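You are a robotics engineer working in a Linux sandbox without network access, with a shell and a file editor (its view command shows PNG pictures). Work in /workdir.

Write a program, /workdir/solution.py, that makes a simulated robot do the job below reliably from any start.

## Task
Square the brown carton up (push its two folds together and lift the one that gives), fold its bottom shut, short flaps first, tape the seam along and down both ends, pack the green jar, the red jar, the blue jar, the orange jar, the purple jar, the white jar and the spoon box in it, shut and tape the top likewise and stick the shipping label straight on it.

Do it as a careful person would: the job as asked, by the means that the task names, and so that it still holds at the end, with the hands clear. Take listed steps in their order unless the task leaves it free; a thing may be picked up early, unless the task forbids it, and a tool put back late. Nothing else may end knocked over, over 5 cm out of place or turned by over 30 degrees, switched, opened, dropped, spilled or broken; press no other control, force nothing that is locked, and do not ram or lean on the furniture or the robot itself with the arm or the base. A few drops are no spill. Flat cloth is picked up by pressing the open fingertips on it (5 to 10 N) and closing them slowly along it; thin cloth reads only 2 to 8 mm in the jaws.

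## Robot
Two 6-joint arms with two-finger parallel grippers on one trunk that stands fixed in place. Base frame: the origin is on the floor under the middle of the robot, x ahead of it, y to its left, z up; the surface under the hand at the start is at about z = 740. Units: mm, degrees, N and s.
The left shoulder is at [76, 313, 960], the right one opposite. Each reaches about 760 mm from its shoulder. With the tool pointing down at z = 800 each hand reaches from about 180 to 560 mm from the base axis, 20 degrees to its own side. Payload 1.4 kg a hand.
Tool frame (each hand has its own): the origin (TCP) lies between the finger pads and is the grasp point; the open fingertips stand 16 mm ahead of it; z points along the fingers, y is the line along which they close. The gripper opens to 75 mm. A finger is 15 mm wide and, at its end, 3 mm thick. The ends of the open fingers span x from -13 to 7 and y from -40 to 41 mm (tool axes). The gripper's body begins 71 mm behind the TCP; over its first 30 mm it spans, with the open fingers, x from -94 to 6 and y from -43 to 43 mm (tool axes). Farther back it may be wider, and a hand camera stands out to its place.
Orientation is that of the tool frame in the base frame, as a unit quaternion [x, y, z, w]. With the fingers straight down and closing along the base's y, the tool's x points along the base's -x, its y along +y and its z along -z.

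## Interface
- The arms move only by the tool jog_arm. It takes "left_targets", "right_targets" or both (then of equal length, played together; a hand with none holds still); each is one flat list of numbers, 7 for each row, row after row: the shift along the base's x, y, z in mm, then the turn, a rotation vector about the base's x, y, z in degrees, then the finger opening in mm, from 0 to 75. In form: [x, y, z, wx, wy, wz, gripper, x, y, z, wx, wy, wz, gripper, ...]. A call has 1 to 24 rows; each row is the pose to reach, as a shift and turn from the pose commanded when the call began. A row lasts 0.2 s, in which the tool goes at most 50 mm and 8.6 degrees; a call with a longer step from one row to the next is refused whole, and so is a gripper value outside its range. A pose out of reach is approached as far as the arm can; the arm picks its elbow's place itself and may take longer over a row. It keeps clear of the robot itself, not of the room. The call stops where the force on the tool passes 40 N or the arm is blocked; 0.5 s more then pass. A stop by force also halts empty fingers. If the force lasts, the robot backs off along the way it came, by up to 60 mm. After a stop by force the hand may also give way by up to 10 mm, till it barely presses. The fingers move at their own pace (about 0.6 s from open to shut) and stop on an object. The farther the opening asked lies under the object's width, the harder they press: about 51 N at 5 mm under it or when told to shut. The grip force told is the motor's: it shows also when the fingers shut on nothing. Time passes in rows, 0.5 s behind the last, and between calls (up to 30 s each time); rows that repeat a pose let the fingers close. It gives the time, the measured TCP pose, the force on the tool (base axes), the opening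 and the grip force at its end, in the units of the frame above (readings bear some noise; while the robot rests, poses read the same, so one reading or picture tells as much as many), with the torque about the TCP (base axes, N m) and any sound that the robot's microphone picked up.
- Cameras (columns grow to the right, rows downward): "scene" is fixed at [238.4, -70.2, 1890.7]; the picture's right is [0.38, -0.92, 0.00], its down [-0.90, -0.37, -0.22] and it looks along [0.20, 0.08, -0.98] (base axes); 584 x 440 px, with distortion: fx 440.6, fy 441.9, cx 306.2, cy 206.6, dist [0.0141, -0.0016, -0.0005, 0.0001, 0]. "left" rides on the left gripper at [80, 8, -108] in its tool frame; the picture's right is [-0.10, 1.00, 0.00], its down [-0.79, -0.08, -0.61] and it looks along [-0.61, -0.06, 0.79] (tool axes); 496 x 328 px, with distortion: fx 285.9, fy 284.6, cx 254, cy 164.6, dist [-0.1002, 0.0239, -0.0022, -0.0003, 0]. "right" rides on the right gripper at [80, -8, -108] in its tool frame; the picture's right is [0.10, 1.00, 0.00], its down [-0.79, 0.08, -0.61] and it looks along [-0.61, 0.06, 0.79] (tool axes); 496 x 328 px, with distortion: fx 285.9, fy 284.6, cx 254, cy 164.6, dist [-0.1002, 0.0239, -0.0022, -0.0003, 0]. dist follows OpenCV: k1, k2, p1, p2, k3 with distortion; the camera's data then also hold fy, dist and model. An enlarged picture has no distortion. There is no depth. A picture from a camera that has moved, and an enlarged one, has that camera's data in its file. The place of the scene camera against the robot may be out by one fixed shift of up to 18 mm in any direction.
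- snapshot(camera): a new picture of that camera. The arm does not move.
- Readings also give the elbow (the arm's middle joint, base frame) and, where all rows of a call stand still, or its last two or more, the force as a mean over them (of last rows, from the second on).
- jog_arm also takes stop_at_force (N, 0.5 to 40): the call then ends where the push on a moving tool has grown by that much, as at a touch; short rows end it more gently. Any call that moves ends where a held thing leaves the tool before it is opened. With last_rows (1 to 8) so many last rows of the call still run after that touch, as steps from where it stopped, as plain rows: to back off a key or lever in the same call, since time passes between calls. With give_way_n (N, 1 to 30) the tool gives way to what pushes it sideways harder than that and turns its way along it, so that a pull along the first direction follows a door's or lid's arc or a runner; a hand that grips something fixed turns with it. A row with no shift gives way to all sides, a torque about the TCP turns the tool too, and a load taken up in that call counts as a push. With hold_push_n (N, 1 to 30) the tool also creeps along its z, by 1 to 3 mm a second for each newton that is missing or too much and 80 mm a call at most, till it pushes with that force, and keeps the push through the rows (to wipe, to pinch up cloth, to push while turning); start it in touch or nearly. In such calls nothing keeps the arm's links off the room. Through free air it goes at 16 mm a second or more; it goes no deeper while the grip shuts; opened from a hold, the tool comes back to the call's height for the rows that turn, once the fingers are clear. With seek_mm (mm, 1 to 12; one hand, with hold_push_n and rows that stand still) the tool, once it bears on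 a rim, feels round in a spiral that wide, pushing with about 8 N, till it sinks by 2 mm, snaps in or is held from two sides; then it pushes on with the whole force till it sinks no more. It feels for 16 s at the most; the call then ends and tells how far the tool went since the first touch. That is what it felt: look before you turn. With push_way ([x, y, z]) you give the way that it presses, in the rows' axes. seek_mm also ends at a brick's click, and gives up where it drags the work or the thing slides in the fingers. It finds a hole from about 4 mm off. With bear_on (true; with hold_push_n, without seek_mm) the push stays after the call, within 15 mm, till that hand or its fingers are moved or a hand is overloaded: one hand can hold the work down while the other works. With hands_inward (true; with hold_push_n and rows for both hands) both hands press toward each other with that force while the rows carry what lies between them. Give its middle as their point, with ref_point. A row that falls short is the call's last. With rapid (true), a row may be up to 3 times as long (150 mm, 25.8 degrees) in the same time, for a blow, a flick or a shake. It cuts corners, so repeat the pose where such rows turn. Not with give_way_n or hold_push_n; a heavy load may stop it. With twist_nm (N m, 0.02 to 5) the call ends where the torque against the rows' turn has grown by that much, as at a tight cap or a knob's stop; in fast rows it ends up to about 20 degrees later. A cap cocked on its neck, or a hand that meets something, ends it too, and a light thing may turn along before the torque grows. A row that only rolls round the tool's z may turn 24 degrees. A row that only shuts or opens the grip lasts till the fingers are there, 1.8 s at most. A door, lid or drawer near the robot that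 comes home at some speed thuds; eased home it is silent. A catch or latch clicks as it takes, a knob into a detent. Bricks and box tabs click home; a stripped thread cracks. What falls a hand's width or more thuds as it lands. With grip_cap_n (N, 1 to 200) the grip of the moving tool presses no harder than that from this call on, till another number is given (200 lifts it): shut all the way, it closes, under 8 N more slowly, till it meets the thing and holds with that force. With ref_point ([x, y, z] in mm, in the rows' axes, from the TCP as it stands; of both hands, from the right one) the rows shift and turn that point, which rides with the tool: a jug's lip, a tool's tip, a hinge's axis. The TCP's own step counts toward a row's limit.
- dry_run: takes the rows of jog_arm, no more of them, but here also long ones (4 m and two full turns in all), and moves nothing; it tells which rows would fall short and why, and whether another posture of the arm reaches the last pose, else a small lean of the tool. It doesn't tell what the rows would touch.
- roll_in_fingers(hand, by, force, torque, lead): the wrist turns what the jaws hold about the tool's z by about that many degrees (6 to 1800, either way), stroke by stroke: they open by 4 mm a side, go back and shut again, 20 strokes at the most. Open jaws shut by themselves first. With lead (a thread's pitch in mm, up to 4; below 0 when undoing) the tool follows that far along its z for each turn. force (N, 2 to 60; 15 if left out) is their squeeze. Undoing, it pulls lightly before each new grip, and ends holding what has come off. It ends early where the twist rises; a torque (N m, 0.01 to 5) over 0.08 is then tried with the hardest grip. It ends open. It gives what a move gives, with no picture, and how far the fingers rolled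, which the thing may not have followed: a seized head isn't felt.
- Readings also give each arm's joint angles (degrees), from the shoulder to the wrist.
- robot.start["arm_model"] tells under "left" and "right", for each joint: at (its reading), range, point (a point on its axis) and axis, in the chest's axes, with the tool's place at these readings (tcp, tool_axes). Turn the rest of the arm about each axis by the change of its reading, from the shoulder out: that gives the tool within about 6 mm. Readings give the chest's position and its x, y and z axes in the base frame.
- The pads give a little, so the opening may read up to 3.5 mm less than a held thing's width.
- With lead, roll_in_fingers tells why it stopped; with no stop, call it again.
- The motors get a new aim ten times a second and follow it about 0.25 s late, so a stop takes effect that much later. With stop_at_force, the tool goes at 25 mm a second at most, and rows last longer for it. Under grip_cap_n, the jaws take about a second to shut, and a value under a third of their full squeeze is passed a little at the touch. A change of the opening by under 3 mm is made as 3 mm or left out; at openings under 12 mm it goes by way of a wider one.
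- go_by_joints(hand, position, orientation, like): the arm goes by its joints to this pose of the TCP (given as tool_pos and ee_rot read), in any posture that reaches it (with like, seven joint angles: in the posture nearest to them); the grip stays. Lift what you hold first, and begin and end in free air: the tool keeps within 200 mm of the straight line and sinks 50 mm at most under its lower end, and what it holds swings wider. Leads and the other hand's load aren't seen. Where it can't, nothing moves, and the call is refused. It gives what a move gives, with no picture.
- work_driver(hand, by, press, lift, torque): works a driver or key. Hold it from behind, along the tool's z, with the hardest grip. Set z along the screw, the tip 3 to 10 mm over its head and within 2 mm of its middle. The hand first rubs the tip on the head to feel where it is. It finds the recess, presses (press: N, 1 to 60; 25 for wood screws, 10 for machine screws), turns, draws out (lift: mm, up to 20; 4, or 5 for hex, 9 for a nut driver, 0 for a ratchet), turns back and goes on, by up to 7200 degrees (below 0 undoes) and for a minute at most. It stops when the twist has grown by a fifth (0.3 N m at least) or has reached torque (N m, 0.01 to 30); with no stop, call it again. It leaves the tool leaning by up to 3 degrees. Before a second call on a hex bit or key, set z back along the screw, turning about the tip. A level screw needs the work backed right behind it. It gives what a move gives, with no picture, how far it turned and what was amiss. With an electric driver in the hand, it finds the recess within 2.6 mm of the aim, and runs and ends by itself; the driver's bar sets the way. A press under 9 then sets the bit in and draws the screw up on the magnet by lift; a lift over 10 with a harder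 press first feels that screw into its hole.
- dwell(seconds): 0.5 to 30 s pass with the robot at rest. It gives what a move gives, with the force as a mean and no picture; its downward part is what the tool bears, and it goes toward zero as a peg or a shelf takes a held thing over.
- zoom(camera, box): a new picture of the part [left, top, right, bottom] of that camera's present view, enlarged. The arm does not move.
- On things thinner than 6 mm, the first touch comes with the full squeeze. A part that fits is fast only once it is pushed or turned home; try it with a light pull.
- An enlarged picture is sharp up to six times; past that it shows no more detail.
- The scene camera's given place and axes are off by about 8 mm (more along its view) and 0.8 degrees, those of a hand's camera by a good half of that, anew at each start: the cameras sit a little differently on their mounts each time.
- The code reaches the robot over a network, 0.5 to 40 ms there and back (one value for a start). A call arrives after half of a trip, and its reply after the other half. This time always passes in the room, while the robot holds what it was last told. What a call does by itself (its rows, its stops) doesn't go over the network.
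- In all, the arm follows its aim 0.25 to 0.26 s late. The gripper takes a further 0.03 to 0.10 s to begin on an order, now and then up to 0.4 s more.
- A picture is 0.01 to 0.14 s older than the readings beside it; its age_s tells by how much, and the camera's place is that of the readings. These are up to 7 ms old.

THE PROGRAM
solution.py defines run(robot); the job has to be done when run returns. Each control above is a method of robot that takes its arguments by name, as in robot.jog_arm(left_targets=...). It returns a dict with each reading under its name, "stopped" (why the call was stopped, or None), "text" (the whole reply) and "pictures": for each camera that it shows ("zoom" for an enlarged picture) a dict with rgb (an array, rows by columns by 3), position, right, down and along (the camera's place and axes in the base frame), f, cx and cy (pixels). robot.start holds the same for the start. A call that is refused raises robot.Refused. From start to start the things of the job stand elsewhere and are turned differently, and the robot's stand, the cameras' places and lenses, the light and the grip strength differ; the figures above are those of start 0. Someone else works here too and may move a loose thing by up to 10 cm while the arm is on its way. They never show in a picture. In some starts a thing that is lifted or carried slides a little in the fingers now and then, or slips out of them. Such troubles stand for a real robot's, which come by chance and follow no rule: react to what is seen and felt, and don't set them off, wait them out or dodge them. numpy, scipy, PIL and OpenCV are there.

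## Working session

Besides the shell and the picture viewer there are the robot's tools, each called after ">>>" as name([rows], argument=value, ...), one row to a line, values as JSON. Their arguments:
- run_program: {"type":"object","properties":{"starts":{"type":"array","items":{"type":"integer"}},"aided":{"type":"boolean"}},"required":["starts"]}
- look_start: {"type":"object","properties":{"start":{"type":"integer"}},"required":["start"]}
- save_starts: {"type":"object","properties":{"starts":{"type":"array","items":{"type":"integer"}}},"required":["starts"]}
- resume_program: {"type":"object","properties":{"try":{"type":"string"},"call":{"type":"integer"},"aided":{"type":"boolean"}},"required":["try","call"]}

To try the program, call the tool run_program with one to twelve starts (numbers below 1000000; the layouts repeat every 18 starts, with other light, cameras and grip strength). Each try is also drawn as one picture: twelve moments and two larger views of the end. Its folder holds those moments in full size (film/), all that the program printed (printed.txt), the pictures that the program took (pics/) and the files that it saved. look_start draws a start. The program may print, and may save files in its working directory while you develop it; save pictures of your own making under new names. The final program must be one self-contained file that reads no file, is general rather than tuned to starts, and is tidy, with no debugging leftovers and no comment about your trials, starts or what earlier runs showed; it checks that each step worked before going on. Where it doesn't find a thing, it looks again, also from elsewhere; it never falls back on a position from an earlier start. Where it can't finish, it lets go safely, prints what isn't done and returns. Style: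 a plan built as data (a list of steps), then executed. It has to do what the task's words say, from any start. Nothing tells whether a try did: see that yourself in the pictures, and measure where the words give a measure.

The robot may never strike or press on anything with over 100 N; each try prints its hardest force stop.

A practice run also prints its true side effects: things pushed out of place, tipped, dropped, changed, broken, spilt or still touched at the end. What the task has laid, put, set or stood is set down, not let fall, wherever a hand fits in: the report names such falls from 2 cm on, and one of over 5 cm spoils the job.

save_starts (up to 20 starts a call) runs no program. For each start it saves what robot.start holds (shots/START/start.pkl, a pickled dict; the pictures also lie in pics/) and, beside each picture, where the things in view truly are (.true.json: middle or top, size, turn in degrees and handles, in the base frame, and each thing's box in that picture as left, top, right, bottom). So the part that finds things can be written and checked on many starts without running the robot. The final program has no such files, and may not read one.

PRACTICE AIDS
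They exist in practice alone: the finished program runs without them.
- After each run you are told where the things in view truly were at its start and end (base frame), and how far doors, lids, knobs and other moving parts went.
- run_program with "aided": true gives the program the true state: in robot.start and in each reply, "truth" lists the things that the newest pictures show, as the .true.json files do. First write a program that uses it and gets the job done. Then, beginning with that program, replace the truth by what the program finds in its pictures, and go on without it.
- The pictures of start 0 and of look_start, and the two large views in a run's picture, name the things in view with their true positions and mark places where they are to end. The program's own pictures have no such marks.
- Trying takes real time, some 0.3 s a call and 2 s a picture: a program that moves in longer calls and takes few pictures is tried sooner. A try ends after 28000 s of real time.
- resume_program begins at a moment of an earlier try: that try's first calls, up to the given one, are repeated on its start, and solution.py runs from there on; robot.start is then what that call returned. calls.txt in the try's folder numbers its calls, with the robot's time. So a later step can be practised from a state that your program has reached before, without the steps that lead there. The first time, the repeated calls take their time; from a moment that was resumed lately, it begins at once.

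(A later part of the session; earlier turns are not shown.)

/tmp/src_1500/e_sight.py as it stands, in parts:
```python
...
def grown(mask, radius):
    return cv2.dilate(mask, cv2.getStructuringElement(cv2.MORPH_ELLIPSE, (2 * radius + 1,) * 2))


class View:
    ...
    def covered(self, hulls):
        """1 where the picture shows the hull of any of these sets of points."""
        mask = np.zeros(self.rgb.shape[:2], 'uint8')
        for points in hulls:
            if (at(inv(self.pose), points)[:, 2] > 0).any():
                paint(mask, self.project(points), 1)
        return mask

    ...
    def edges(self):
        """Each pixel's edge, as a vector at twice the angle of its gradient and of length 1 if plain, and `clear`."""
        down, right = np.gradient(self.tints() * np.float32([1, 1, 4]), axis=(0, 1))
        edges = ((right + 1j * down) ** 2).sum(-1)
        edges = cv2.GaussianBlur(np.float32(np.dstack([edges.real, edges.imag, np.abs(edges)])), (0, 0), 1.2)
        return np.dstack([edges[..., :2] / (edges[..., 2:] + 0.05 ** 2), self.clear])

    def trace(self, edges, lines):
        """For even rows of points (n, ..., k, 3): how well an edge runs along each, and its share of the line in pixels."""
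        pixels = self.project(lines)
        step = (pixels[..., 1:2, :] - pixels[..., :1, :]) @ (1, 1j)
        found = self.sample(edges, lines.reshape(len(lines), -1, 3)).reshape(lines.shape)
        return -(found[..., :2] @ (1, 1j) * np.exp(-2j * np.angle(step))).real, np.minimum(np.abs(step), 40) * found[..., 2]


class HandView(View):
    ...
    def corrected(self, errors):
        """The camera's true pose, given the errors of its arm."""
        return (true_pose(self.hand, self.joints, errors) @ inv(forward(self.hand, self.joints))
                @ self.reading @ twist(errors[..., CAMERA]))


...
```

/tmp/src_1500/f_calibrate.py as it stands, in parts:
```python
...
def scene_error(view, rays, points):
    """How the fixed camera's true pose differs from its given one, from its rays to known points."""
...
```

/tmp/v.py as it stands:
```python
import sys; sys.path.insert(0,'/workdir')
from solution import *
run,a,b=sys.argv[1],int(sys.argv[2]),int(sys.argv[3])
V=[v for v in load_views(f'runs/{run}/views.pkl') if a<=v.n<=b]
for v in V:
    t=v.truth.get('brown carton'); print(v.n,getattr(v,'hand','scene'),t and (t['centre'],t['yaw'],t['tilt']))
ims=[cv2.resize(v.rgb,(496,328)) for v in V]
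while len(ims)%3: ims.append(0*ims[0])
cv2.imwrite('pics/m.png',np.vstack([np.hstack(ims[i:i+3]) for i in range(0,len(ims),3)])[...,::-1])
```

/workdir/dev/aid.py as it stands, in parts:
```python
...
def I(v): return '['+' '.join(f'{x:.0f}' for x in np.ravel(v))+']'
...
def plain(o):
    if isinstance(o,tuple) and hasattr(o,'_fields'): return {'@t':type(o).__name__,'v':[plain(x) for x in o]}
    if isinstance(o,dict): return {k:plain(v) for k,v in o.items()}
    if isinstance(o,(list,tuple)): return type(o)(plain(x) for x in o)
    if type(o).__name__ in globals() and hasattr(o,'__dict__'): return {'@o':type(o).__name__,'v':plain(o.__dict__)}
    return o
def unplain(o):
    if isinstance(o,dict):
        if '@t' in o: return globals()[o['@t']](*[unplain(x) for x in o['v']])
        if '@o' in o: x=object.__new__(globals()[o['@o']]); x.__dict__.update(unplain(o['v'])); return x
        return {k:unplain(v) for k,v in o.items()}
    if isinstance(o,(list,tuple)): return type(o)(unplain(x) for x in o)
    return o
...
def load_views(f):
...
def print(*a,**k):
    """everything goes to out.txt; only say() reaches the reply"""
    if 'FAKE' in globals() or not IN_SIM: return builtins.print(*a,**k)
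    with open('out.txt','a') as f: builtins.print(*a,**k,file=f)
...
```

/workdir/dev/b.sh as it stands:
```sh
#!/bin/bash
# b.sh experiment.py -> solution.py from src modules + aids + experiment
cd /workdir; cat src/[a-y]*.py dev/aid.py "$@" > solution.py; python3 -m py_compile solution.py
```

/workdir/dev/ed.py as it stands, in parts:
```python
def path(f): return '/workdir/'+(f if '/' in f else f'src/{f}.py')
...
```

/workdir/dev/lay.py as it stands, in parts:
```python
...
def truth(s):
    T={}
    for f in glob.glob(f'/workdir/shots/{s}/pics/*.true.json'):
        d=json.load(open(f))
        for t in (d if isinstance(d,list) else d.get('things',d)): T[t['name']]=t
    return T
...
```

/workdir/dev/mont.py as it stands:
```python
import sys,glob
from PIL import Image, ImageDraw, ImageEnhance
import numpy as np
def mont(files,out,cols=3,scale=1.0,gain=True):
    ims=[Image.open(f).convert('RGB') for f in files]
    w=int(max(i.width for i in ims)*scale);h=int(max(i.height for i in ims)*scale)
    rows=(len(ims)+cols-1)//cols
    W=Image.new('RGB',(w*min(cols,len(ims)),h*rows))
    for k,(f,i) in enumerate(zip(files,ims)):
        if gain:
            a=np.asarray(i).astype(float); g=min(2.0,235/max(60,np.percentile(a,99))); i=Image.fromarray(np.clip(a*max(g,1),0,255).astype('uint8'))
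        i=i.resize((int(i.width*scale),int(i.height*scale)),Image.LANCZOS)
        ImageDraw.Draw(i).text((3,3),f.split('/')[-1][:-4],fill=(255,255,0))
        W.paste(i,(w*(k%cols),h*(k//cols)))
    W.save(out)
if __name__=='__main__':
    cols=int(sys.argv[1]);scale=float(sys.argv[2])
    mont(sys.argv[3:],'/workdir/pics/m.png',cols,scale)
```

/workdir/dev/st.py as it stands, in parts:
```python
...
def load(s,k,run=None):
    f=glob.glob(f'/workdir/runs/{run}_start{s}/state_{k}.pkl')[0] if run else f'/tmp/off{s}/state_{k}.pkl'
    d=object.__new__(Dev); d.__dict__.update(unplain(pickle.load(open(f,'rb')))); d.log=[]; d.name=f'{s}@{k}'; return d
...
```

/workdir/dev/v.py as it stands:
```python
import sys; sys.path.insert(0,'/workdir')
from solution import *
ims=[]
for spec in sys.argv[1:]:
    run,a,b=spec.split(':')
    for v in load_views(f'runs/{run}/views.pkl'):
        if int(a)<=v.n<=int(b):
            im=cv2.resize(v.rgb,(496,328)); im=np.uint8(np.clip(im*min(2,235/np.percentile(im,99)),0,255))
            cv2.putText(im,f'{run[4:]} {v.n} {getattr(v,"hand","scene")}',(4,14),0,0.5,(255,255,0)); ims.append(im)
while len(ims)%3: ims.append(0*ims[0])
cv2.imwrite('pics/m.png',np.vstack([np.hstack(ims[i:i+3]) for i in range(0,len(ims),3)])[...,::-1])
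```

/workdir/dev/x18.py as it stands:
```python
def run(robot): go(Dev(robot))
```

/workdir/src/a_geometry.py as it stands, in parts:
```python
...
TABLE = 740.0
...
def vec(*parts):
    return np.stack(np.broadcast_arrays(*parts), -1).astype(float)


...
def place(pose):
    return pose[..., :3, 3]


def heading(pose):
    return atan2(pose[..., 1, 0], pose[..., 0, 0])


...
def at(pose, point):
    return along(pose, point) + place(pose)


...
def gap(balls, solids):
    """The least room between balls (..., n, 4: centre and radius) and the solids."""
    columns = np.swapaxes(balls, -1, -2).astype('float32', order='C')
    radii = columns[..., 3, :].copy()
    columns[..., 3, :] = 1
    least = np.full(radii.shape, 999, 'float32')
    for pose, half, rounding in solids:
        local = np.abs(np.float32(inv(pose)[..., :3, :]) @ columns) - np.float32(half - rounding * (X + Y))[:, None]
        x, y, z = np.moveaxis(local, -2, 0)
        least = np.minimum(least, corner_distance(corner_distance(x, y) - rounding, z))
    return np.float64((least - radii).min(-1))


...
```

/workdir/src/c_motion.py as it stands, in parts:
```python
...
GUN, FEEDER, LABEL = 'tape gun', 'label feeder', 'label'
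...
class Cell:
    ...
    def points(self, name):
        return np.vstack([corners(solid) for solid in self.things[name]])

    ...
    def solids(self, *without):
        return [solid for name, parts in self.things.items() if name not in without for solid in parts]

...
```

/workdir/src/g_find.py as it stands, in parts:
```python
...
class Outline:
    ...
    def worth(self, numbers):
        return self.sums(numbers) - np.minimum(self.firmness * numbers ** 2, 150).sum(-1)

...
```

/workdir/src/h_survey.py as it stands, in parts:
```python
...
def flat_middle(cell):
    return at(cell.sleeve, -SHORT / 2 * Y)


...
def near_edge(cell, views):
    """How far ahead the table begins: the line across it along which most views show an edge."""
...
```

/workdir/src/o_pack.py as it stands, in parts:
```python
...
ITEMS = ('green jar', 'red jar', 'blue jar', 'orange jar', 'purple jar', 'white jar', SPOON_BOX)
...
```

```bash
cd /workdir; cat src/h_survey.py; cat dev/st.py | head -60
```

```text
# ---------------------------------------------------------------------------------------------
# Getting to know the table
# ---------------------------------------------------------------------------------------------

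BOARD_LEAN, BOARD_SIZE, HIGHEST_THING = 57, vec(300, 420), 80
# Where to look first, from the middle of the flat carton.
BOARD_GUESS, GUN_GUESS, LABEL_GUESS = vec(265, 0, 0), vec(-50, -275, 0), vec(80, -430, 0)
Survey = namedtuple('Survey', 'views scene sightings on_carton')


def board_solid(foot, spare=0):
    """The leaning instruction board and the room behind it, from the middle of its foot."""
    half = BOARD_SIZE[1] / 2 + 5 + 10 * spare
    return block(foot @ rot(Y, -BOARD_LEAN), (0, -half, -250), (BOARD_SIZE[0] + spare, half, spare))


def flat_middle(cell):
    return at(cell.sleeve, -SHORT / 2 * Y)


def fit_flat(cell, views, reach):
    found = sleeve_search(cell, FLAT_ANGLE)(views, cell.sleeve, reach)
    cell.set_sleeve(found.pose, FLAT_ANGLE)
    return found.sure


def correct(cell, views, errors):
    for hand, arm in cell.arms.items():
        arm.errors = errors[hand]
        arm.aim = true_pose(hand, inverse(hand, arm.command), arm.errors)
    for view in views:
        view.pose = view.corrected(errors[view.hand])


def fit_board(foot, points):
    """The middle of the board's foot, from points of its print."""
    def local(numbers):
        return at(inv(moved(foot, numbers[0], 0, numbers[1]) @ rot(Y, -BOARD_LEAN)), points)

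    numbers = vec(0, 0)
    for scale in (30, 8, 2):
        numbers = least_squares(lambda numbers: local(numbers)[:, 2], numbers, loss='cauchy', f_scale=scale).x
    up, across, off = local(numbers).T
    across = np.sort(across[(np.abs(off) < 3) & (up > 25)])
    expect(len(across) > 30, 'the board is not to be seen')
    return moved(foot, numbers[0], 0, numbers[1]) @ shift(0, across[[1, -2]].mean(), 0)


def calibrate(cell):
    """Finds the flat carton and the board, and with their help the errors of the arms' readings."""
    cell.things['unknown'] = [block(np.eye(4), (150, -1500, 700), (1500, 1500, TABLE + HIGHEST_THING + 10))]
    cell.things['board'] = [board_solid(on_table(520, 0), 50)]
    cell.go_home('right', 'left')
    views = []
    for hand in HANDS:
        views += [look(cell, hand, vec(x, -SIDE[hand] * y, TABLE)[None], 450, 'unknown') for x, y in ((450, 150), (350, 0))]
        cell.go_home(hand)
    cell.sleeve = on_table(390, 85)
    fit_flat(cell, views, 200)
    foot = shift(flat_middle(cell) + BOARD_GUESS)
    cell.things['board'] = [board_solid(foot, 55)]
    board = foot @ rot(Y, -BOARD_LEAN) @ shift(BOARD_SIZE[0] / 2, 0, 0)
    for hand in HANDS:
        views += varied_views(cell, hand, [at(cell.sleeve, (10, -135, FLAT_HEIGHT))], 7)
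        views += varied_views(cell, hand, at(board, vec(-30, vec(-90, 90), 0)), 6)
        cell.go_home(hand)
    scene = overview(cell)
    grids = plane_grid(shift(flat_middle(cell) + FLAT_HEIGHT * Z), 180, 240, 0.8), plane_grid(board, 200, 300, 0.8)
    sightings = match_up([*views, scene], grids)
    errors, points, misses = adjust(views, sightings)
    expect(len(points) > 100 and np.median(misses) < 0.5, 'the pictures do not agree with each other')
    correct(cell, views, errors)
    fit_flat(cell, views[:11], 66)
    cell.things['board'] = [board_solid(fit_board(foot, points[sightings.plane == 1]))]
    x, y, _ = at(inv(cell.sleeve), points).T
    on_carton = (sightings.plane == 0) & (np.abs(x) < LONG_WALL / 2) & (np.abs(y + SHORT) < LONG / 2)
    cell.survey = Survey(views, scene, sightings, on_carton)
    settle(cell)


def settle(cell, touches=()):
    """Works out the errors of the arms and the fixed camera, and with them the carton's and the board's places."""
    views, scene, sightings, on_carton = cell.survey
    errors, points, _ = adjust(views, sightings, on_carton, touches)
    correct(cell, views, errors)
    own = sightings.view == len(views)
    cell.scene_error = scene_error(scene, sightings.ray[own], points[sightings.point[own]])
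    expect(fit_flat(cell, views[:11], 22), 'the flat carton is not to be seen')
    cell.flat = cell.sleeve
    cell.board = fit_board(shift(flat_middle(cell) + BOARD_GUESS), points[sightings.plane == 1])
    cell.things['board'] = [board_solid(cell.board)]


def map_clutter(cell, views):
    """Blocks round whatever else stands on the goods' side of the table."""
    grid = plane_grid(shift(flat_middle(cell) + vec(120, 440, 55)), 260, 300, 5)
    odd = seen = 0
    for view in views:
        free = view.clear * (1 - grown(view.covered(map(corners, cell.solids('table', 'unknown'))), 4))
        weight = view.sample(free, grid) * unit(place(view.pose) - grid)[..., 2] ** 4
        odd, seen = odd + weight * (norm(view.sample(view.tints(), grid)[..., :2]) > 0.15), seen + weight
    patches, count = ndimage.label(ndimage.binary_opening(odd > 0.6 * seen + 0.05, iterations=2))
    spans = [(points.min(0), points.max(0)) for number in range(count) if len(points := grid[patches == number + 1]) > 120]
    return [block(np.eye(4), (*low[:2] - 5, TABLE), (*high[:2] + 5, TABLE + HIGHEST_THING - 8)) for low, high in spans]


def near_edge(cell, views):
    """How far ahead the table begins: the line across it along which most views show an edge."""
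    ahead = np.arange(140, flat_middle(cell)[0] - 70, 2)
    lines = vec(ahead[:, None], np.arange(-400, 501, 30), TABLE)
    borne, in_sight = 0, 300
    for view in views:
        bare = 1 - grown(view.covered(map(corners, cell.solids('table', 'unknown', 'board'))), 3)
        support, lengths = view.trace(view.edges() * bare[..., None], lines)
        borne, in_sight = borne + (support * lengths).sum(-1), in_sight + lengths.sum(-1)
    return ahead[(borne / in_sight).argmax()]


def survey(cell):
    """Finds the tape gun, the label, the goods and what else stands near them."""
    middle = flat_middle(cell)
    cell.set_thing(GUN, shift(middle + GUN_GUESS + GUN_LEVEL * Z))
    find_gun(cell)
    cell.set_thing(FEEDER, shift(middle + LABEL_GUESS + LABEL_LEVEL * Z))
    find_label(cell)
    cell.table = np.array([(near_edge(cell, cell.survey.views), middle[1] - 200),
                           (place(cell.board)[0] + 120, middle[1] + 540)])
    region = on_table(*cell.table.mean(0))
    points = plane_grid(region, *np.diff(cell.table, axis=0)[0] / 2, 30).reshape(-1, 3)
    bare = gap(np.c_[points, 0 * points[:, 0]][:, None], cell.solids('table', 'unknown')) > 15
    views = scan(cell, 'left', points[bare] + JAR_HEIGHT * Z, 8)
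    cell.go_home('left')
    grid = plane_grid(region @ shift(0, 0, JAR_HEIGHT), 320, 400, 2)
    rounds, tints = lid_maps(cell.survey.views + views, grid, 2)
    for name in ITEMS[:-1]:
        scores = lid_scores(cell, name, rounds, tints, grid)
        print(name, round(scores.max(), 2), end=' ')  #dbg
        cell.set_thing(name, shift(grid.reshape(-1, 3)[scores.argmax()] - JAR_HEIGHT * Z))
        if scores.max() < 0.5:
            find_item(cell, name)
    found = item_search(cell, SPOON_BOX)(views, region, 330)
    cell.set_thing(SPOON_BOX, found.pose)
    if not found.sure:
        find_item(cell, SPOON_BOX)
    cell.things['clutter'] = map_clutter(cell, views)
    points = np.vstack([cell.points(name) for name in (FEEDER, *ITEMS)])[:, :2]
    cell.table = np.array([(near_edge(cell, cell.survey.views + views), points[:, 1].min()), points.max(0) + 25])
    del cell.things['unknown']


def touch_table(cell, hand, wish):
    """Presses the fingertips lightly on a bare spot near the wished one, and tells the joints' readings there."""
    c = choices(x=range(200, 620, 20), y=range(-500, 501, 20))
    spots = on_table(c.x, c.y, atan2(c.y - BASE[hand][1], c.x - BASE[hand][0]))
    costs = np.where(cell.inside_table(place(spots)) > 25, norm(place(spots) - wish) / 150, np.inf)
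    above, near = cell.choose(hand, spots @ shift(0, 0, vec(70, 5)) @ DOWN @ shift(-TOUCH_POINT), 0, costs).way
    cell.travel(hand, above, 0)
    expect(not cell.move(speed=5, hold=1, stop_at_force=22, **{hand: Aim(near)}), 'something is in the way')
    friction = max(0, -cell.felt(hand)[2])
    print('friction', round(friction, 1), end=' ')  #dbg
    expect(cell.press(hand, -Z, friction + 5, most=20) < 20, 'the fingertips did not meet the table')
    joints = cell.arms[hand].joints
    print('touch', hand, at(cell.arms[hand].pose, TOUCH_POINT))  #dbg
    cell.move(speed=20, **{hand: Aim(above)})
    return hand, joints


def feel_table(cell):
    """Touches the table near and far with each hand, which settles the heights of the fingertips."""
    touches = []
    for hand in HANDS:
        touches += [touch_table(cell, hand, flat_middle(cell) + vec(x, -SIDE[hand] * y, 0))
                    for x, y in ((-110, 220), (150, 130))]
        cell.go_home(hand)
    settle(cell, touches)
    cell.survey = None
    print('after', [at(true_pose(h, j, cell.arms[h].errors), TOUCH_POINT)[2].round(1) for h, j in touches])  #dbg
"""load(start,step) -> offline cell; draw(cells) -> pics/m.png"""
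import sys,glob,pickle,time; sys.path.insert(0,'/workdir')
from solution import *
import solution as S
def load(s,k,run=None):
    f=glob.glob(f'/workdir/runs/{run}_start{s}/state_{k}.pkl')[0] if run else f'/tmp/off{s}/state_{k}.pkl'
    d=object.__new__(Dev); d.__dict__.update(unplain(pickle.load(open(f,'rb')))); d.log=[]; d.name=f'{s}@{k}'; return d
def px(p): return np.int32(np.stack([(620-p[...,1])/2.6,(900-p[...,0])/2.6],-1))
def plot(d,marks=(),boxes=()):
    im=np.full((320,470,3),255,'uint8'); cv2.rectangle(im,tuple(px(d.table[0]).tolist()),tuple(px(d.table[1]).tolist()),(225,225,225),-1)
    col={'carton':(60,120,170),GUN:(0,0,220),FEEDER:(90,70,60),'board':(200,200,160),'clutter':(220,170,120),'robot':(120,120,120),'green jar':(0,160,0),'red jar':(0,0,200),'blue jar':(220,80,0),'orange jar':(0,140,255),'purple jar':(160,0,130),'white jar':(170,170,170),SPOON_BOX:(0,210,230)}
    for n,ss in d.things.items():
        for s in ss:
            if n in col:
                c=corners(s); c=c[c[:,2]>700] if n=='board' else c
                cv2.polylines(im,[cv2.convexHull(px(c))],True,col[n],1+(n in ITEMS))
    for b in BASE.values(): cv2.circle(im,tuple(px(b).tolist()),4,(0,0,0),-1)
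    for B in boxes: cv2.polylines(im,[cv2.convexHull(px(carried(B,box_outline(45,45))))],True,(0,160,0),1)
    for p,yaw,c in marks:
        a=px(np.asarray(p,float)); b=px(np.asarray(p,float)[:2]+12*vec(cos(yaw),sin(yaw))); cv2.line(im,tuple(a.tolist()),tuple(b.tolist()),c,1)
    cv2.putText(im,d.name,(5,20),0,0.6,(0,0,0),2); return im
def draw(ims,cols=3):
    ims=list(ims)+[np.full_like(ims[0],255)]*(-len(ims)%cols)
    cv2.imwrite('/workdir/pics/m.png',np.vstack([np.hstack(ims[i:i+cols]) for i in range(0,len(ims),cols)]))
```

```bash
cd /workdir; python3 dev/v.py 069_start73:760:790
```

```text
(no output)
```

View /workdir/pics/m.png

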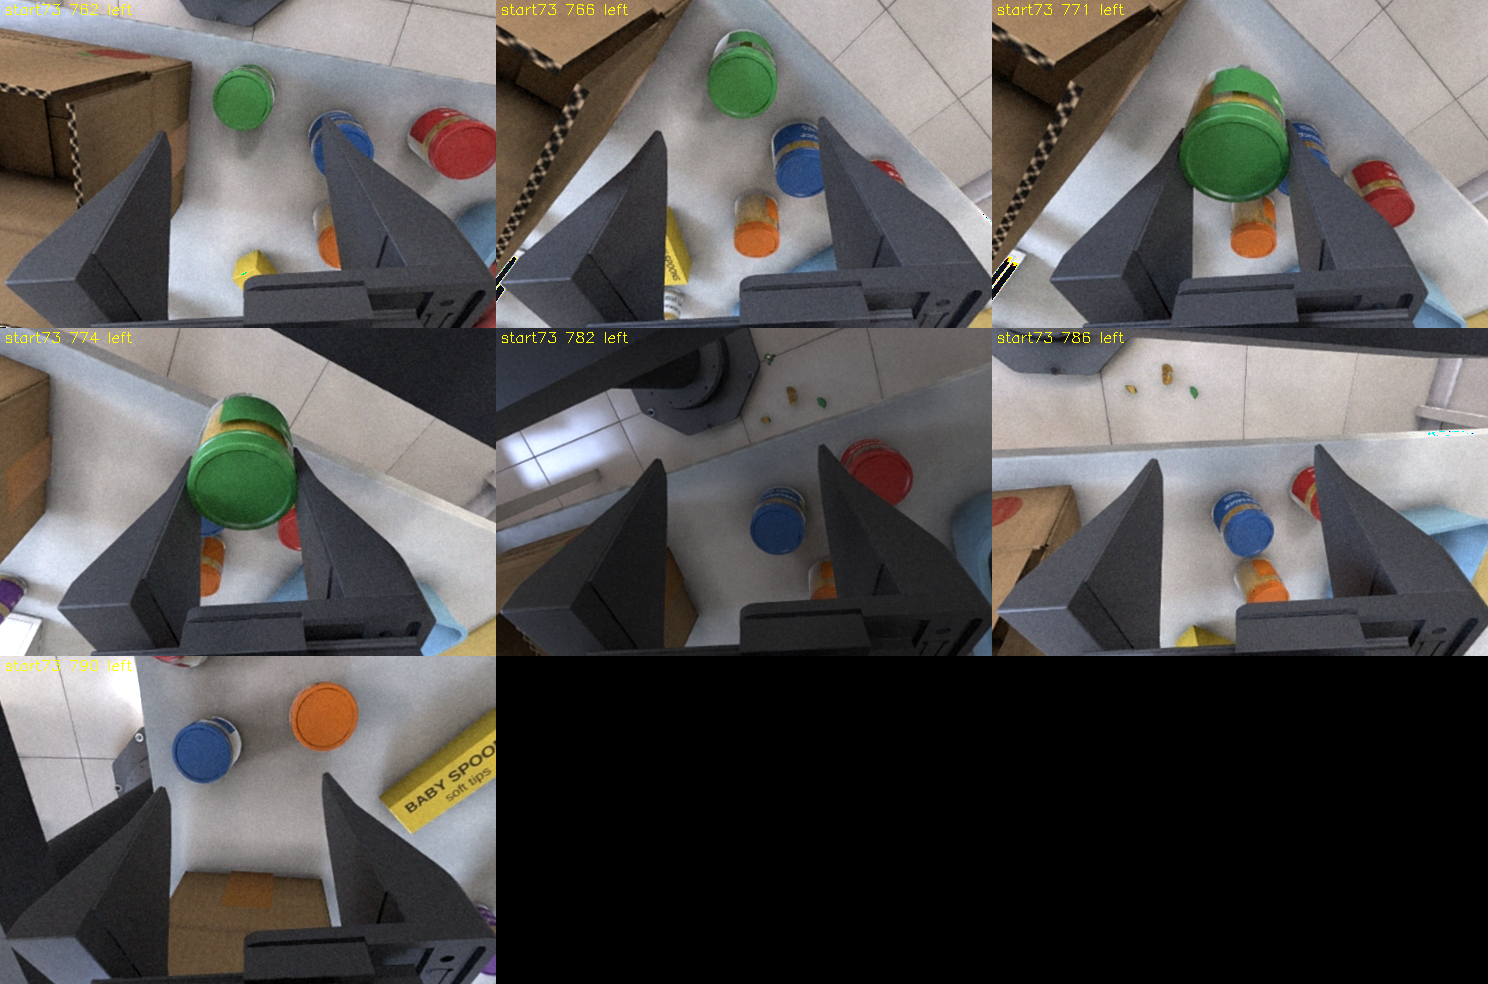

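```bash
cd /workdir; cat > /tmp/a.py <<'E'
import sys; sys.path.insert(0,'/workdir/dev')
from st import *
for f in sorted(glob.glob('runs/06[6-9]_start*/state_3.pkl'),key=lambda f:int(f.split('start')[1].split('/')[0])%18):
    run,s=f.split('/')[1].split('_start'); d=load(s,3,run)
    print(int(s)%18,run,s,I(d.table),I(flat_middle(d)),[ (n,I(t['centre']),t.get('size')) for n,t in d.truth.items() if 'table' in n])
E
python3 /tmp/a.py; cat src/e_sight.py
```

```text
0 068 54 [296 -577 776 320] [472 -123 740] []
0 069 72 [296 -578 776 321] [472 -124 740] []
1 069 73 [152 -501 713 413] [460 -9 740] []
2 068 56 [202 -438 700 469] [405 59 740] []
3 068 57 [160 -393 684 478] [269 147 740] []
3 069 75 [158 -392 684 480] [267 147 740] []
4 069 76 [292 -495 812 475] [427 -18 740] []
5 068 59 [304 -571 768 319] [479 -115 740] []
7 068 61 [140 -539 618 337] [306 -67 740] []
8 068 62 [202 -494 643 363] [358 -14 740] []
9 069 81 [244 -394 690 506] [444 85 740] []
10 069 82 [188 -391 710 497] [301 52 740] []
11 069 83 [240 -397 683 596] [475 74 740] []
12 068 66 [194 -491 626 422] [386 -21 740] []
14 069 86 [348 -496 826 399] [519 -22 740] []
15 068 69 [304 -586 764 315] [455 -124 740] []
15 069 87 [304 -586 763 316] [456 -125 740] []
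16 069 88 [348 -542 820 313] [498 -59 740] []
16 068 70 [346 -542 819 313] [498 -61 740] []
17 068 71 [204 -492 646 481] [311 4 740] []


# ---------------------------------------------------------------------------------------------
# Seeing with the hand cameras
# ---------------------------------------------------------------------------------------------

GRIPPER_PLATE = np.hstack(choices(x=(-94, 7), y=(-70, 70), z=(-67, -80)))


def camera_pose(picture):
    pose = shift(picture['position'])
    pose[:3, :3] = Rotation.from_matrix(np.transpose([picture[axis] for axis in ('right', 'down', 'along')])).as_matrix()
    return pose


def corners(solid):
    """Points (..., n, 3) whose hull is the solid."""
    around = np.arange(11, 360, 22.5 if solid.rounding else 90).repeat(2)
    outward = vec(cos(around), sin(around), np.resize([1, -1], len(around)))
    rounding = solid.rounding * (X + Y)
    return at(solid.pose[..., None, :, :], np.sign(outward) * (solid.half - rounding) + outward * rounding)


def paint(canvas, pixels, ink):
    cv2.fillConvexPoly(canvas, cv2.convexHull(np.int32(pixels * 16)), ink, shift=4)


def grown(mask, radius):
    return cv2.dilate(mask, cv2.getStructuringElement(cv2.MORPH_ELLIPSE, (2 * radius + 1,) * 2))


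class View:
    """One picture, freed of distortion, and where it was taken from. `clear` is 0 where the robot is in the way."""

    def __init__(self, picture):
        self.pose = self.reading = camera_pose(picture)
        self.focus, self.centre = vec(picture['f'], picture['fy']), vec(picture['cx'], picture['cy'])
        lens = np.vstack([np.c_[np.diag(self.focus), self.centre], Z])
        rgb = np.asarray(picture['rgb'], 'uint8')
        pixels, _ = cv2.initUndistortRectifyMap(lens, np.array(picture['dist'], float), None, lens,
                                                rgb.shape[1::-1], cv2.CV_32FC2)
        self.rgb = cv2.remap(rgb, pixels, None, cv2.INTER_CUBIC, borderMode=cv2.BORDER_REPLICATE)
        self.clear = np.ones(rgb.shape[:2], 'float32')

    def hide(self, hulls, margin):
        self.clear = self.clear * (1 - grown(self.covered(hulls), margin))

    def hide_balls(self, balls, margin):
        balls = balls[at(inv(self.pose), balls[:, :3])[:, 2] > 40]
        self.hide(corners(Solid(shift(balls[:, :3]), balls[:, None, 3:] + 6)), margin)

    def project(self, points):
        """The pixels (column, row) of points; those behind the camera land far outside the picture."""
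        local = (points - place(self.pose)) @ self.pose[:3, :3]
        flat = local[..., :2] / np.maximum(local[..., 2:], np.abs(local[..., :2]).max(-1, keepdims=True) / 20)
        return flat * self.focus + self.centre

    def sample(self, image, points):
        """The values of an image of this view at a grid (rows, columns, 3) of points; 0 out of sight."""
        return cv2.remap(image, self.project(points).astype('float32'), None, cv2.INTER_LINEAR)

    def covered(self, hulls):
        """1 where the picture shows the hull of any of these sets of points."""
        mask = np.zeros(self.rgb.shape[:2], 'uint8')
        for points in hulls:
            if (at(inv(self.pose), points)[:, 2] > 0).any():
                paint(mask, self.project(points), 1)
        return mask

    def tints(self):
        """Each pixel's tint: the logarithms of red to green, green to blue and brightness, less the table's."""
        red, green, blue = np.log(cv2.GaussianBlur(np.float32(self.rgb), (0, 0), 0.7) + 4).transpose(2, 0, 1)
        tints = np.dstack([red - green, green - blue, (red + green + blue) / 12])
        clear = self.clear[::4, ::4]
        pixels, table = tints[::4, ::4][clear == clear.max()], np.zeros(3)
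        for reach in (0.14, 0.1, 0.1):
            apart = norm(pixels[:, :2] - table[:2])
            grey = pixels[apart <= max(reach, apart.min())]
            table = np.median(grey[grey[:, 2] >= np.percentile(grey[:, 2], 85) - 0.12], 0)
        return np.float32(tints - table)

    def edges(self):
        """Each pixel's edge, as a vector at twice the angle of its gradient and of length 1 if plain, and `clear`."""
        down, right = np.gradient(self.tints() * np.float32([1, 1, 4]), axis=(0, 1))
        edges = ((right + 1j * down) ** 2).sum(-1)
        edges = cv2.GaussianBlur(np.float32(np.dstack([edges.real, edges.imag, np.abs(edges)])), (0, 0), 1.2)
        return np.dstack([edges[..., :2] / (edges[..., 2:] + 0.05 ** 2), self.clear])

    def trace(self, edges, lines):
        """For even rows of points (n, ..., k, 3): how well an edge runs along each, and its share of the line in pixels."""
        pixels = self.project(lines)
        step = (pixels[..., 1:2, :] - pixels[..., :1, :]) @ (1, 1j)
        found = self.sample(edges, lines.reshape(len(lines), -1, 3)).reshape(lines.shape)
        return -(found[..., :2] @ (1, 1j) * np.exp(-2j * np.angle(step))).real, np.minimum(np.abs(step), 40) * found[..., 2]


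class HandView(View):
    def __init__(self, arm, picture):
        super().__init__(picture)
        self.hand, self.joints = arm.hand, arm.joints
        finger = FINGER_EDGES * vec(1, 1.3, 1) + arm.width / 2 * Y
        self.hide((at(arm.reading, part) for part in (finger, finger * vec(1, -1, 1), GRIPPER_PLATE)), 11)
        self.pose = self.corrected(arm.errors)

    def corrected(self, errors):
        """The camera's true pose, given the errors of its arm."""
        return (true_pose(self.hand, self.joints, errors) @ inv(forward(self.hand, self.joints))
                @ self.reading @ twist(errors[..., CAMERA]))


def overview(cell):
    """A view from the fixed camera above the table."""
    view = View(cell.call('snapshot', camera='scene')['pictures']['scene'])
    view.pose = cell.scene_error @ view.reading
    for arm in cell.arms.values():
        view.hide_balls(arm.balls(arm.pose), 2)
    return view


def plane_grid(frame, half_x, half_y, step):
    """A grid of points on a frame's x-y plane, laid out as seen from above with x upward."""
    x, y = np.arange(half_x, -half_x - 1e-6, -step), np.arange(half_y, -half_y - 1e-6, -step)
    return at(frame, vec(x[:, None], y, 0))


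def camera_ways(cell, hand, targets, distances):
    """Free tool poses that show one of the targets above the fingertips, and the camera's poses there."""
    c = choices(target=range(len(targets)), distance=distances, azimuth=range(-120, 121, 20),
                slope=(30, 42, 54, 66, 78), roll=range(-90, 91, 30))
    targets = np.asarray(targets, float)[c.target.astype(int)]
    cameras = (shift(targets) @ rot(Z, c.azimuth) @ rot(Y, c.slope - 90) @ shift(0, 0, c.distance)
               @ rot(Z, 90 + c.roll) @ rot(X, 180 - 13))
    poses = cameras @ inv(cell.arms[hand].mount)
    joint, free = cell.room(hand, poses, 75)
    shoulder_loaded = flex(hand, inverse(hand, poses[:, 0]))[:, 1] > PLAY[1] + 0.05
    good = (joint > 6) & (free > 25) & shoulder_loaded
    good[good] = arms_apart(arm_balls(hand, poses[good, 0], 75), cell.arms[OTHER[hand]].balls()) > 30
    return poses[good, 0], cameras[good, 0]


def take_view(cell, hand, pose=None):
    if pose is not None:
        cell.travel(hand, pose, 75)
    cell.call('dwell', seconds=0.5)
    view = HandView(cell.arms[hand], cell.call('snapshot', camera=hand)['pictures'][hand])
    view.hide_balls(cell.arms[OTHER[hand]].balls(), 11)
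    return view


def take_views(cell, hand, poses):
    """Views from all these poses, the nearest first."""
    arm, poses, views = cell.arms[hand], list(poses), []
    while poses:
        poses.sort(key=lambda pose: -np.abs(arm.joints_for(pose) - arm.joints).max())
        views.append(take_view(cell, hand, poses.pop()))
    return views


def in_sight(arm, cameras, points):
    """How well (0 to 1) each of the points lies inside the free part of the picture from each camera pose."""
    inside = cv2.distanceTransform(np.pad(np.uint8(arm.sight.clear), 1), cv2.DIST_L2, 3)
    return arm.sight.sample(np.minimum(inside / 20, 1), at(arm.sight.pose @ inv(cameras)[:, None], points))


def scan(cell, hand, points, count):
    """Views that between them show all the points from high above."""
    poses, cameras = camera_ways(cell, hand, points[::len(points) // 20], (320, 420))
    lines = place(cameras)[:, None] - points
    worth = in_sight(cell.arms[hand], cameras, points) * unit(lines)[..., 2] ** 4 * np.minimum(1, 400 / norm(lines)) ** 2
    picks = []
    for _ in range(count):
        picks.append(np.exp(-3 * (worth + worth[picks].sum(0))).sum(-1).argmin())
    return take_views(cell, hand, poses[picks])


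def sight_room(cell, hand, eyes, target, name):
    """The room round the lines from these eyes to a target, past everything but the named thing."""
    lines = np.pad(target + (eyes - target)[:, None] * np.linspace(0.1, 0.9, 17)[:, None], ((0, 0), (0, 0), (0, 1)))
    return np.minimum(gap(lines, cell.solids('table', name)), gap_between(lines, cell.arms[OTHER[hand]].balls()) / 3)


def look(cell, hand, points, distance, name=None, unlike=()):
    """A steep view of the points, past everything but the named thing, from another side than the views `unlike`."""
    arm, target = cell.arms[hand], (points.min(0) + points.max(0)) / 2
    targets = target + vec(0, 0.25, 0.5)[:, None] * (WORK - 100 * SIDE[hand] * Y - target) * (X + Y)
    for count in (1, 3):
        poses, cameras = camera_ways(cell, hand, targets[:count], distance * vec(1, 1.15, 1.35, 1.6, 1.9))
        if len(poses) > 8:
            break
    expect(len(poses), f'the {hand} camera cannot get there')
    lines = place(cameras) - target
    costs = (2 * norm(lines) / distance - atan2(lines[:, 2], norm(lines[:, :2])) / 30
             - np.minimum(sight_room(cell, hand, place(cameras), target, name), 25) / 8
             - 8 * in_sight(arm, cameras, points).mean(-1) + np.abs(arm.joints_for(poses) - arm.joints).max(-1) / 80)
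    for view in unlike:
        costs += np.maximum(0, 3 - 5 * norm(unit(lines) - unit(place(view.pose) - target)))
    return take_view(cell, hand, poses[costs.argmin()])
```

```bash
cd /workdir; cat > /tmp/a.py <<'E'
import sys; sys.path.insert(0,'/workdir/dev')
from st import *
import itertools
def first_views(f,n):
    V=[]; f=open(f,'rb'); O=[]
    while f.peek(1):
        o=pickle.load(f)
        if o[0]['n']>n: break
        O+=o
    for o in O:
        v=object.__new__(HandView if 'hand' in o else View); v.__dict__.update(unplain(o)); v.clear=np.float32(cv2.imdecode(v.clear,-1)/255); v.rgb=cv2.imdecode(v.rgb,-1); V.append(v)
    return V
ims=[]; import os; os.makedirs('/tmp/sv',exist_ok=True)
for f in sorted(glob.glob('runs/06[4-9]_start*/state_2.pkl'),key=lambda f:int(f.split('start')[1].split('/')[0])%18):
    run,s=f.split('/')[1].split('_start'); d=load(s,2,run)
    V=first_views(f'runs/{run}_start{s}/views.pkl',d.n)
    H=[v for v in V if hasattr(v,'hand')]
    for v in H: v.pose=v.corrected(d.arms[v.hand].errors)
    sc=[v for v in V if not hasattr(v,'hand')][0]; sc.pose=d.scene_error@sc.reading
    pickle.dump((plain(d.__dict__),[plain(dict(v.__dict__,clear=np.uint8(v.clear))) for v in H+[sc]]),open(f'/tmp/sv/{s}.pkl','wb'))
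    print(int(s)%18,run,s,len(H),I(d.table))
E
python3 /tmp/a.py; du -sh /tmp/sv; df -h /tmp | tail -1
```

```text
0 068 54 42 [296 -577 776 320]
0 064 36 42 [296 -578 777 320]
0 069 72 42 [296 -578 776 321]
1 069 73 45 [152 -501 713 413]
2 068 56 42 [202 -438 700 469]
2 064 20 42 [202 -439 701 467]
3 064 39 46 [158 -394 683 480]
3 068 57 46 [160 -393 684 478]
3 069 75 46 [158 -392 684 480]
4 069 76 47 [292 -495 812 475]
5 064 23 42 [302 -572 765 317]
5 068 59 42 [304 -571 768 319]
6 064 24 42 [190 -526 644 327]
7 068 61 42 [140 -539 618 337]
7 064 25 43 [140 -537 618 338]
8 068 62 44 [202 -494 643 363]
8 064 26 44 [202 -494 645 364]
9 069 81 44 [244 -394 690 506]
10 069 82 46 [188 -391 710 497]
11 069 83 42 [240 -397 683 596]
12 068 66 44 [194 -491 626 422]
14 069 86 44 [348 -496 826 399]
15 064 51 44 [304 -585 764 314]
15 068 69 44 [304 -586 764 315]
15 069 87 44 [304 -586 763 316]
16 064 34 42 [346 -543 818 313]
16 069 88 42 [348 -542 820 313]
16 068 70 42 [346 -542 819 313]
17 068 71 44 [204 -492 646 481]
17 064 35 46 [202 -493 646 481]
916M	/tmp/sv
/dev/vda        252G   13G   69G  16% /
```

```bash
cd /workdir; cat >> dev/st.py <<'E'
def survey_of(s):
    st,O=pickle.load(open(f'/tmp/sv/{s}.pkl','rb')); d=object.__new__(Dev); d.__dict__.update(unplain(st)); V=[]
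    for o in O:
        v=object.__new__(HandView if 'hand' in o else View); v.__dict__.update(unplain(o)); v.clear=np.float32(v.clear); V.append(v)
    return d,V
def surveyed(): return sorted((int(f.split('/')[-1][:-4]) for f in glob.glob('/tmp/sv/*.pkl')),key=lambda s:s%18)
E
cat > /tmp/a.py <<'E'
import sys; sys.path.insert(0,'/workdir/dev')
from st import *
from scipy.signal import find_peaks
for s in surveyed():
    d,V=survey_of(s)
    ahead = np.arange(120, flat_middle(d)[0] - 70, 2)
    lines = vec(ahead[:, None], np.arange(-400, 501, 30), TABLE)
    S=[];L=[]
    for view in V:
        bare = 1 - grown(view.covered(map(corners, d.solids('table', 'unknown', 'board'))), 3)
        support, lengths = view.trace(view.edges() * bare[..., None], lines)
        S.append((support*lengths).sum(-1)); L.append(lengths.sum(-1))
    S,L=np.array(S),np.array(L)
    c=S.sum(0)/(L.sum(0)+300); votes=((S>0.3*L)&(L>60)).sum(0); n=(L>60).sum(0)
    pk=find_peaks(np.r_[0,c,0],distance=5)[0]-1; pk=pk[np.argsort(-c[pk])[:3]]
    print(s%18,s,[f'{ahead[p]:.0f}:{c[p]:.2f} {votes[p]}/{n[p]}' for p in pk],'carton',I(d.points('carton')[:,0].min()),'min things',I(min(d.points(n)[:,0].min() for n in (*ITEMS,GUN,FEEDER,'carton'))))
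E
python3 /tmp/a.py
```

```text
0 36 ['296:0.64 22/22', '344:0.26 8/20', '226:0.06 2/16'] carton [349] min things [349]
0 72 ['296:0.72 22/22', '344:0.29 10/20', '182:0.07 1/11'] carton [350] min things [350]
0 54 ['294:0.65 21/22', '344:0.33 12/19', '262:0.07 2/19'] carton [351] min things [351]
1 73 ['256:0.54 16/18', '152:0.48 3/7', '138:0.13 1/1'] carton [316] min things [277]
2 20 ['202:0.61 15/15', '150:0.18 3/8', '280:0.14 4/21'] carton [277] min things [277]
2 56 ['202:0.55 17/18', '280:0.16 6/20', '150:0.15 3/10'] carton [277] min things [276]
3 39 ['160:0.64 14/14', '144:0.45 6/6', '192:-0.00 0/14'] carton [126] min things [126]
3 75 ['158:0.60 13/13', '144:0.41 4/5', '188:0.09 2/15'] carton [127] min things [127]
3 57 ['160:0.65 15/15', '142:0.47 6/6', '124:0.02 0/0'] carton [127] min things [127]
4 76 ['292:0.67 21/21', '220:0.09 4/16', '126:0.08 0/1'] carton [269] min things [269]
5 59 ['304:0.70 22/22', '148:0.28 2/2', '162:0.23 1/6'] carton [357] min things [357]
5 23 ['302:0.59 20/21', '150:0.34 2/3', '352:0.22 6/20'] carton [357] min things [357]
6 24 ['190:0.52 18/20', '240:0.29 9/15', '130:0.07 1/2'] carton [244] min things [213]
7 25 ['138:0.19 1/2', '174:0.12 1/15', '214:0.06 0/9'] carton [180] min things [173]
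7 61 ['140:0.25 2/3', '174:0.10 0/15', '210:0.09 0/6'] carton [183] min things [172]
8 26 ['202:0.54 18/19', '150:0.25 4/11', '162:0.19 3/15'] carton [230] min things [230]
8 62 ['202:0.53 17/21', '148:0.27 5/9', '230:0.15 5/23'] carton [230] min things [230]
9 81 ['244:0.67 21/21', '180:0.05 1/11', '200:0.03 0/15'] carton [282] min things [267]
10 82 ['188:0.45 17/20', '136:0.02 0/4', '120:0.02 0/1'] carton [163] min things [163]
11 83 ['240:0.51 14/15', '260:0.03 0/18', '130:0.03 0/0'] carton [291] min things [211]
12 66 ['192:0.51 14/16', '132:0.25 1/1', '122:0.24 1/1'] carton [258] min things [216]
14 86 ['348:0.68 24/24', '392:0.34 12/23', '240:0.10 1/13'] carton [398] min things [350]
15 87 ['304:0.60 19/19', '152:0.36 4/6', '294:0.10 1/21'] carton [281] min things [281]
15 51 ['304:0.58 23/23', '152:0.25 4/7', '294:0.10 2/21'] carton [282] min things [282]
15 69 ['304:0.73 19/19', '152:0.33 4/8', '286:0.13 4/21'] carton [280] min things [280]
16 88 ['346:0.65 19/20', '366:0.15 2/22', '148:0.15 1/2'] carton [368] min things [364]
16 70 ['346:0.64 23/23', '376:0.14 3/15', '366:0.13 3/23'] carton [367] min things [364]
16 34 ['346:0.67 21/21', '366:0.15 3/21', '332:0.11 5/22'] carton [368] min things [364]
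17 35 ['202:0.38 10/16', '140:0.08 2/9', '162:0.06 1/19'] carton [181] min things [181]
17 71 ['202:0.45 11/15', '146:0.15 3/13', '178:0.13 2/17'] carton [180] min things [180]
```

```bash
cd /workdir; cat > /tmp/e.py <<'E'
import sys; sys.path.insert(0,'/workdir/dev'); from ed import *
sub('h_survey',"borne, in_sight = 0, 300\n","worth = 0\n")
sub('h_survey',"""        borne, in_sight = borne + (support * lengths).sum(-1), in_sight + lengths.sum(-1)
    return ahead[(borne / in_sight).argmax()]""","""        worth = worth + ((support - 0.25) * lengths).sum(-1)
    return ahead[worth.argmax()]""")
E
python3 /tmp/e.py; dev/b.sh dev/x18.py; cat > /tmp/a.py <<'E'
import sys; sys.path.insert(0,'/workdir/dev')
from st import *
print([(s%18,near_edge(*survey_of(s))) for s in surveyed()])
for v in load_views('runs/069_start73/views.pkl'):
    if 215<v.n<400 and 'brown carton' in v.truth and not hasattr(v,'hand'):
        c=v.cell; t=v.truth['brown carton']; print(v.n,I(at(c['gauge'],place(c['sleeve']))),round(heading(c['gauge']@c['sleeve']),1),t['centre'],t['yaw']+90)
E
python3 /tmp/a.py | sed 's/np.float64//g'; ls runs/069_start73/pics | awk -F_ '$1>290 && $1<450' | grep png | tr '\n' ' '
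```

```text
[(0, (296.0)), (0, (296.0)), (0, (294.0)), (1, (256.0)), (2, (202.0)), (2, (202.0)), (3, (160.0)), (3, (158.0)), (3, (160.0)), (4, (292.0)), (5, (304.0)), (5, (302.0)), (6, (190.0)), (7, (140.0)), (7, (140.0)), (8, (202.0)), (8, (202.0)), (9, (244.0)), (10, (188.0)), (11, (240.0)), (12, (192.0)), (14, (348.0)), (15, (304.0)), (15, (304.0)), (15, (304.0)), (16, (346.0)), (16, (346.0)), (16, (346.0)), (17, (202.0)), (17, (202.0))]
272 [440 67 740] 8.2 [446.0, 47.0, 742.0] 8.0
294_scene.png 298_scene.png 305_left.png 307_scene.png 310_left.png 314_right.png 319_scene.png 323_scene.png 328_scene.png 331_left.png 335_right.png 339_right.png 342_right.png 347_right.png 352_right.png 355_right.png 362_right.png 365_right.png 370_scene.png 374_scene.png 379_scene.png 382_left.png 386_right.png 390_scene.png 394_scene.png 399_scene.png 402_left.png 406_right.png 410_scene.png 414_scene.png 419_scene.png 422_left.png 426_right.png 430_scene.png 445_zoom.png 449_scene.png 
```

```bash
cd /workdir/runs/069_start73/pics; python3 ../../../dev/mont.py 3 0.9 294_scene.png 298_scene.png 319_scene.png 323_scene.png 370_scene.png 374_scene.png 410_scene.png 414_scene.png 430_scene.png
```

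```text
(no output)
```

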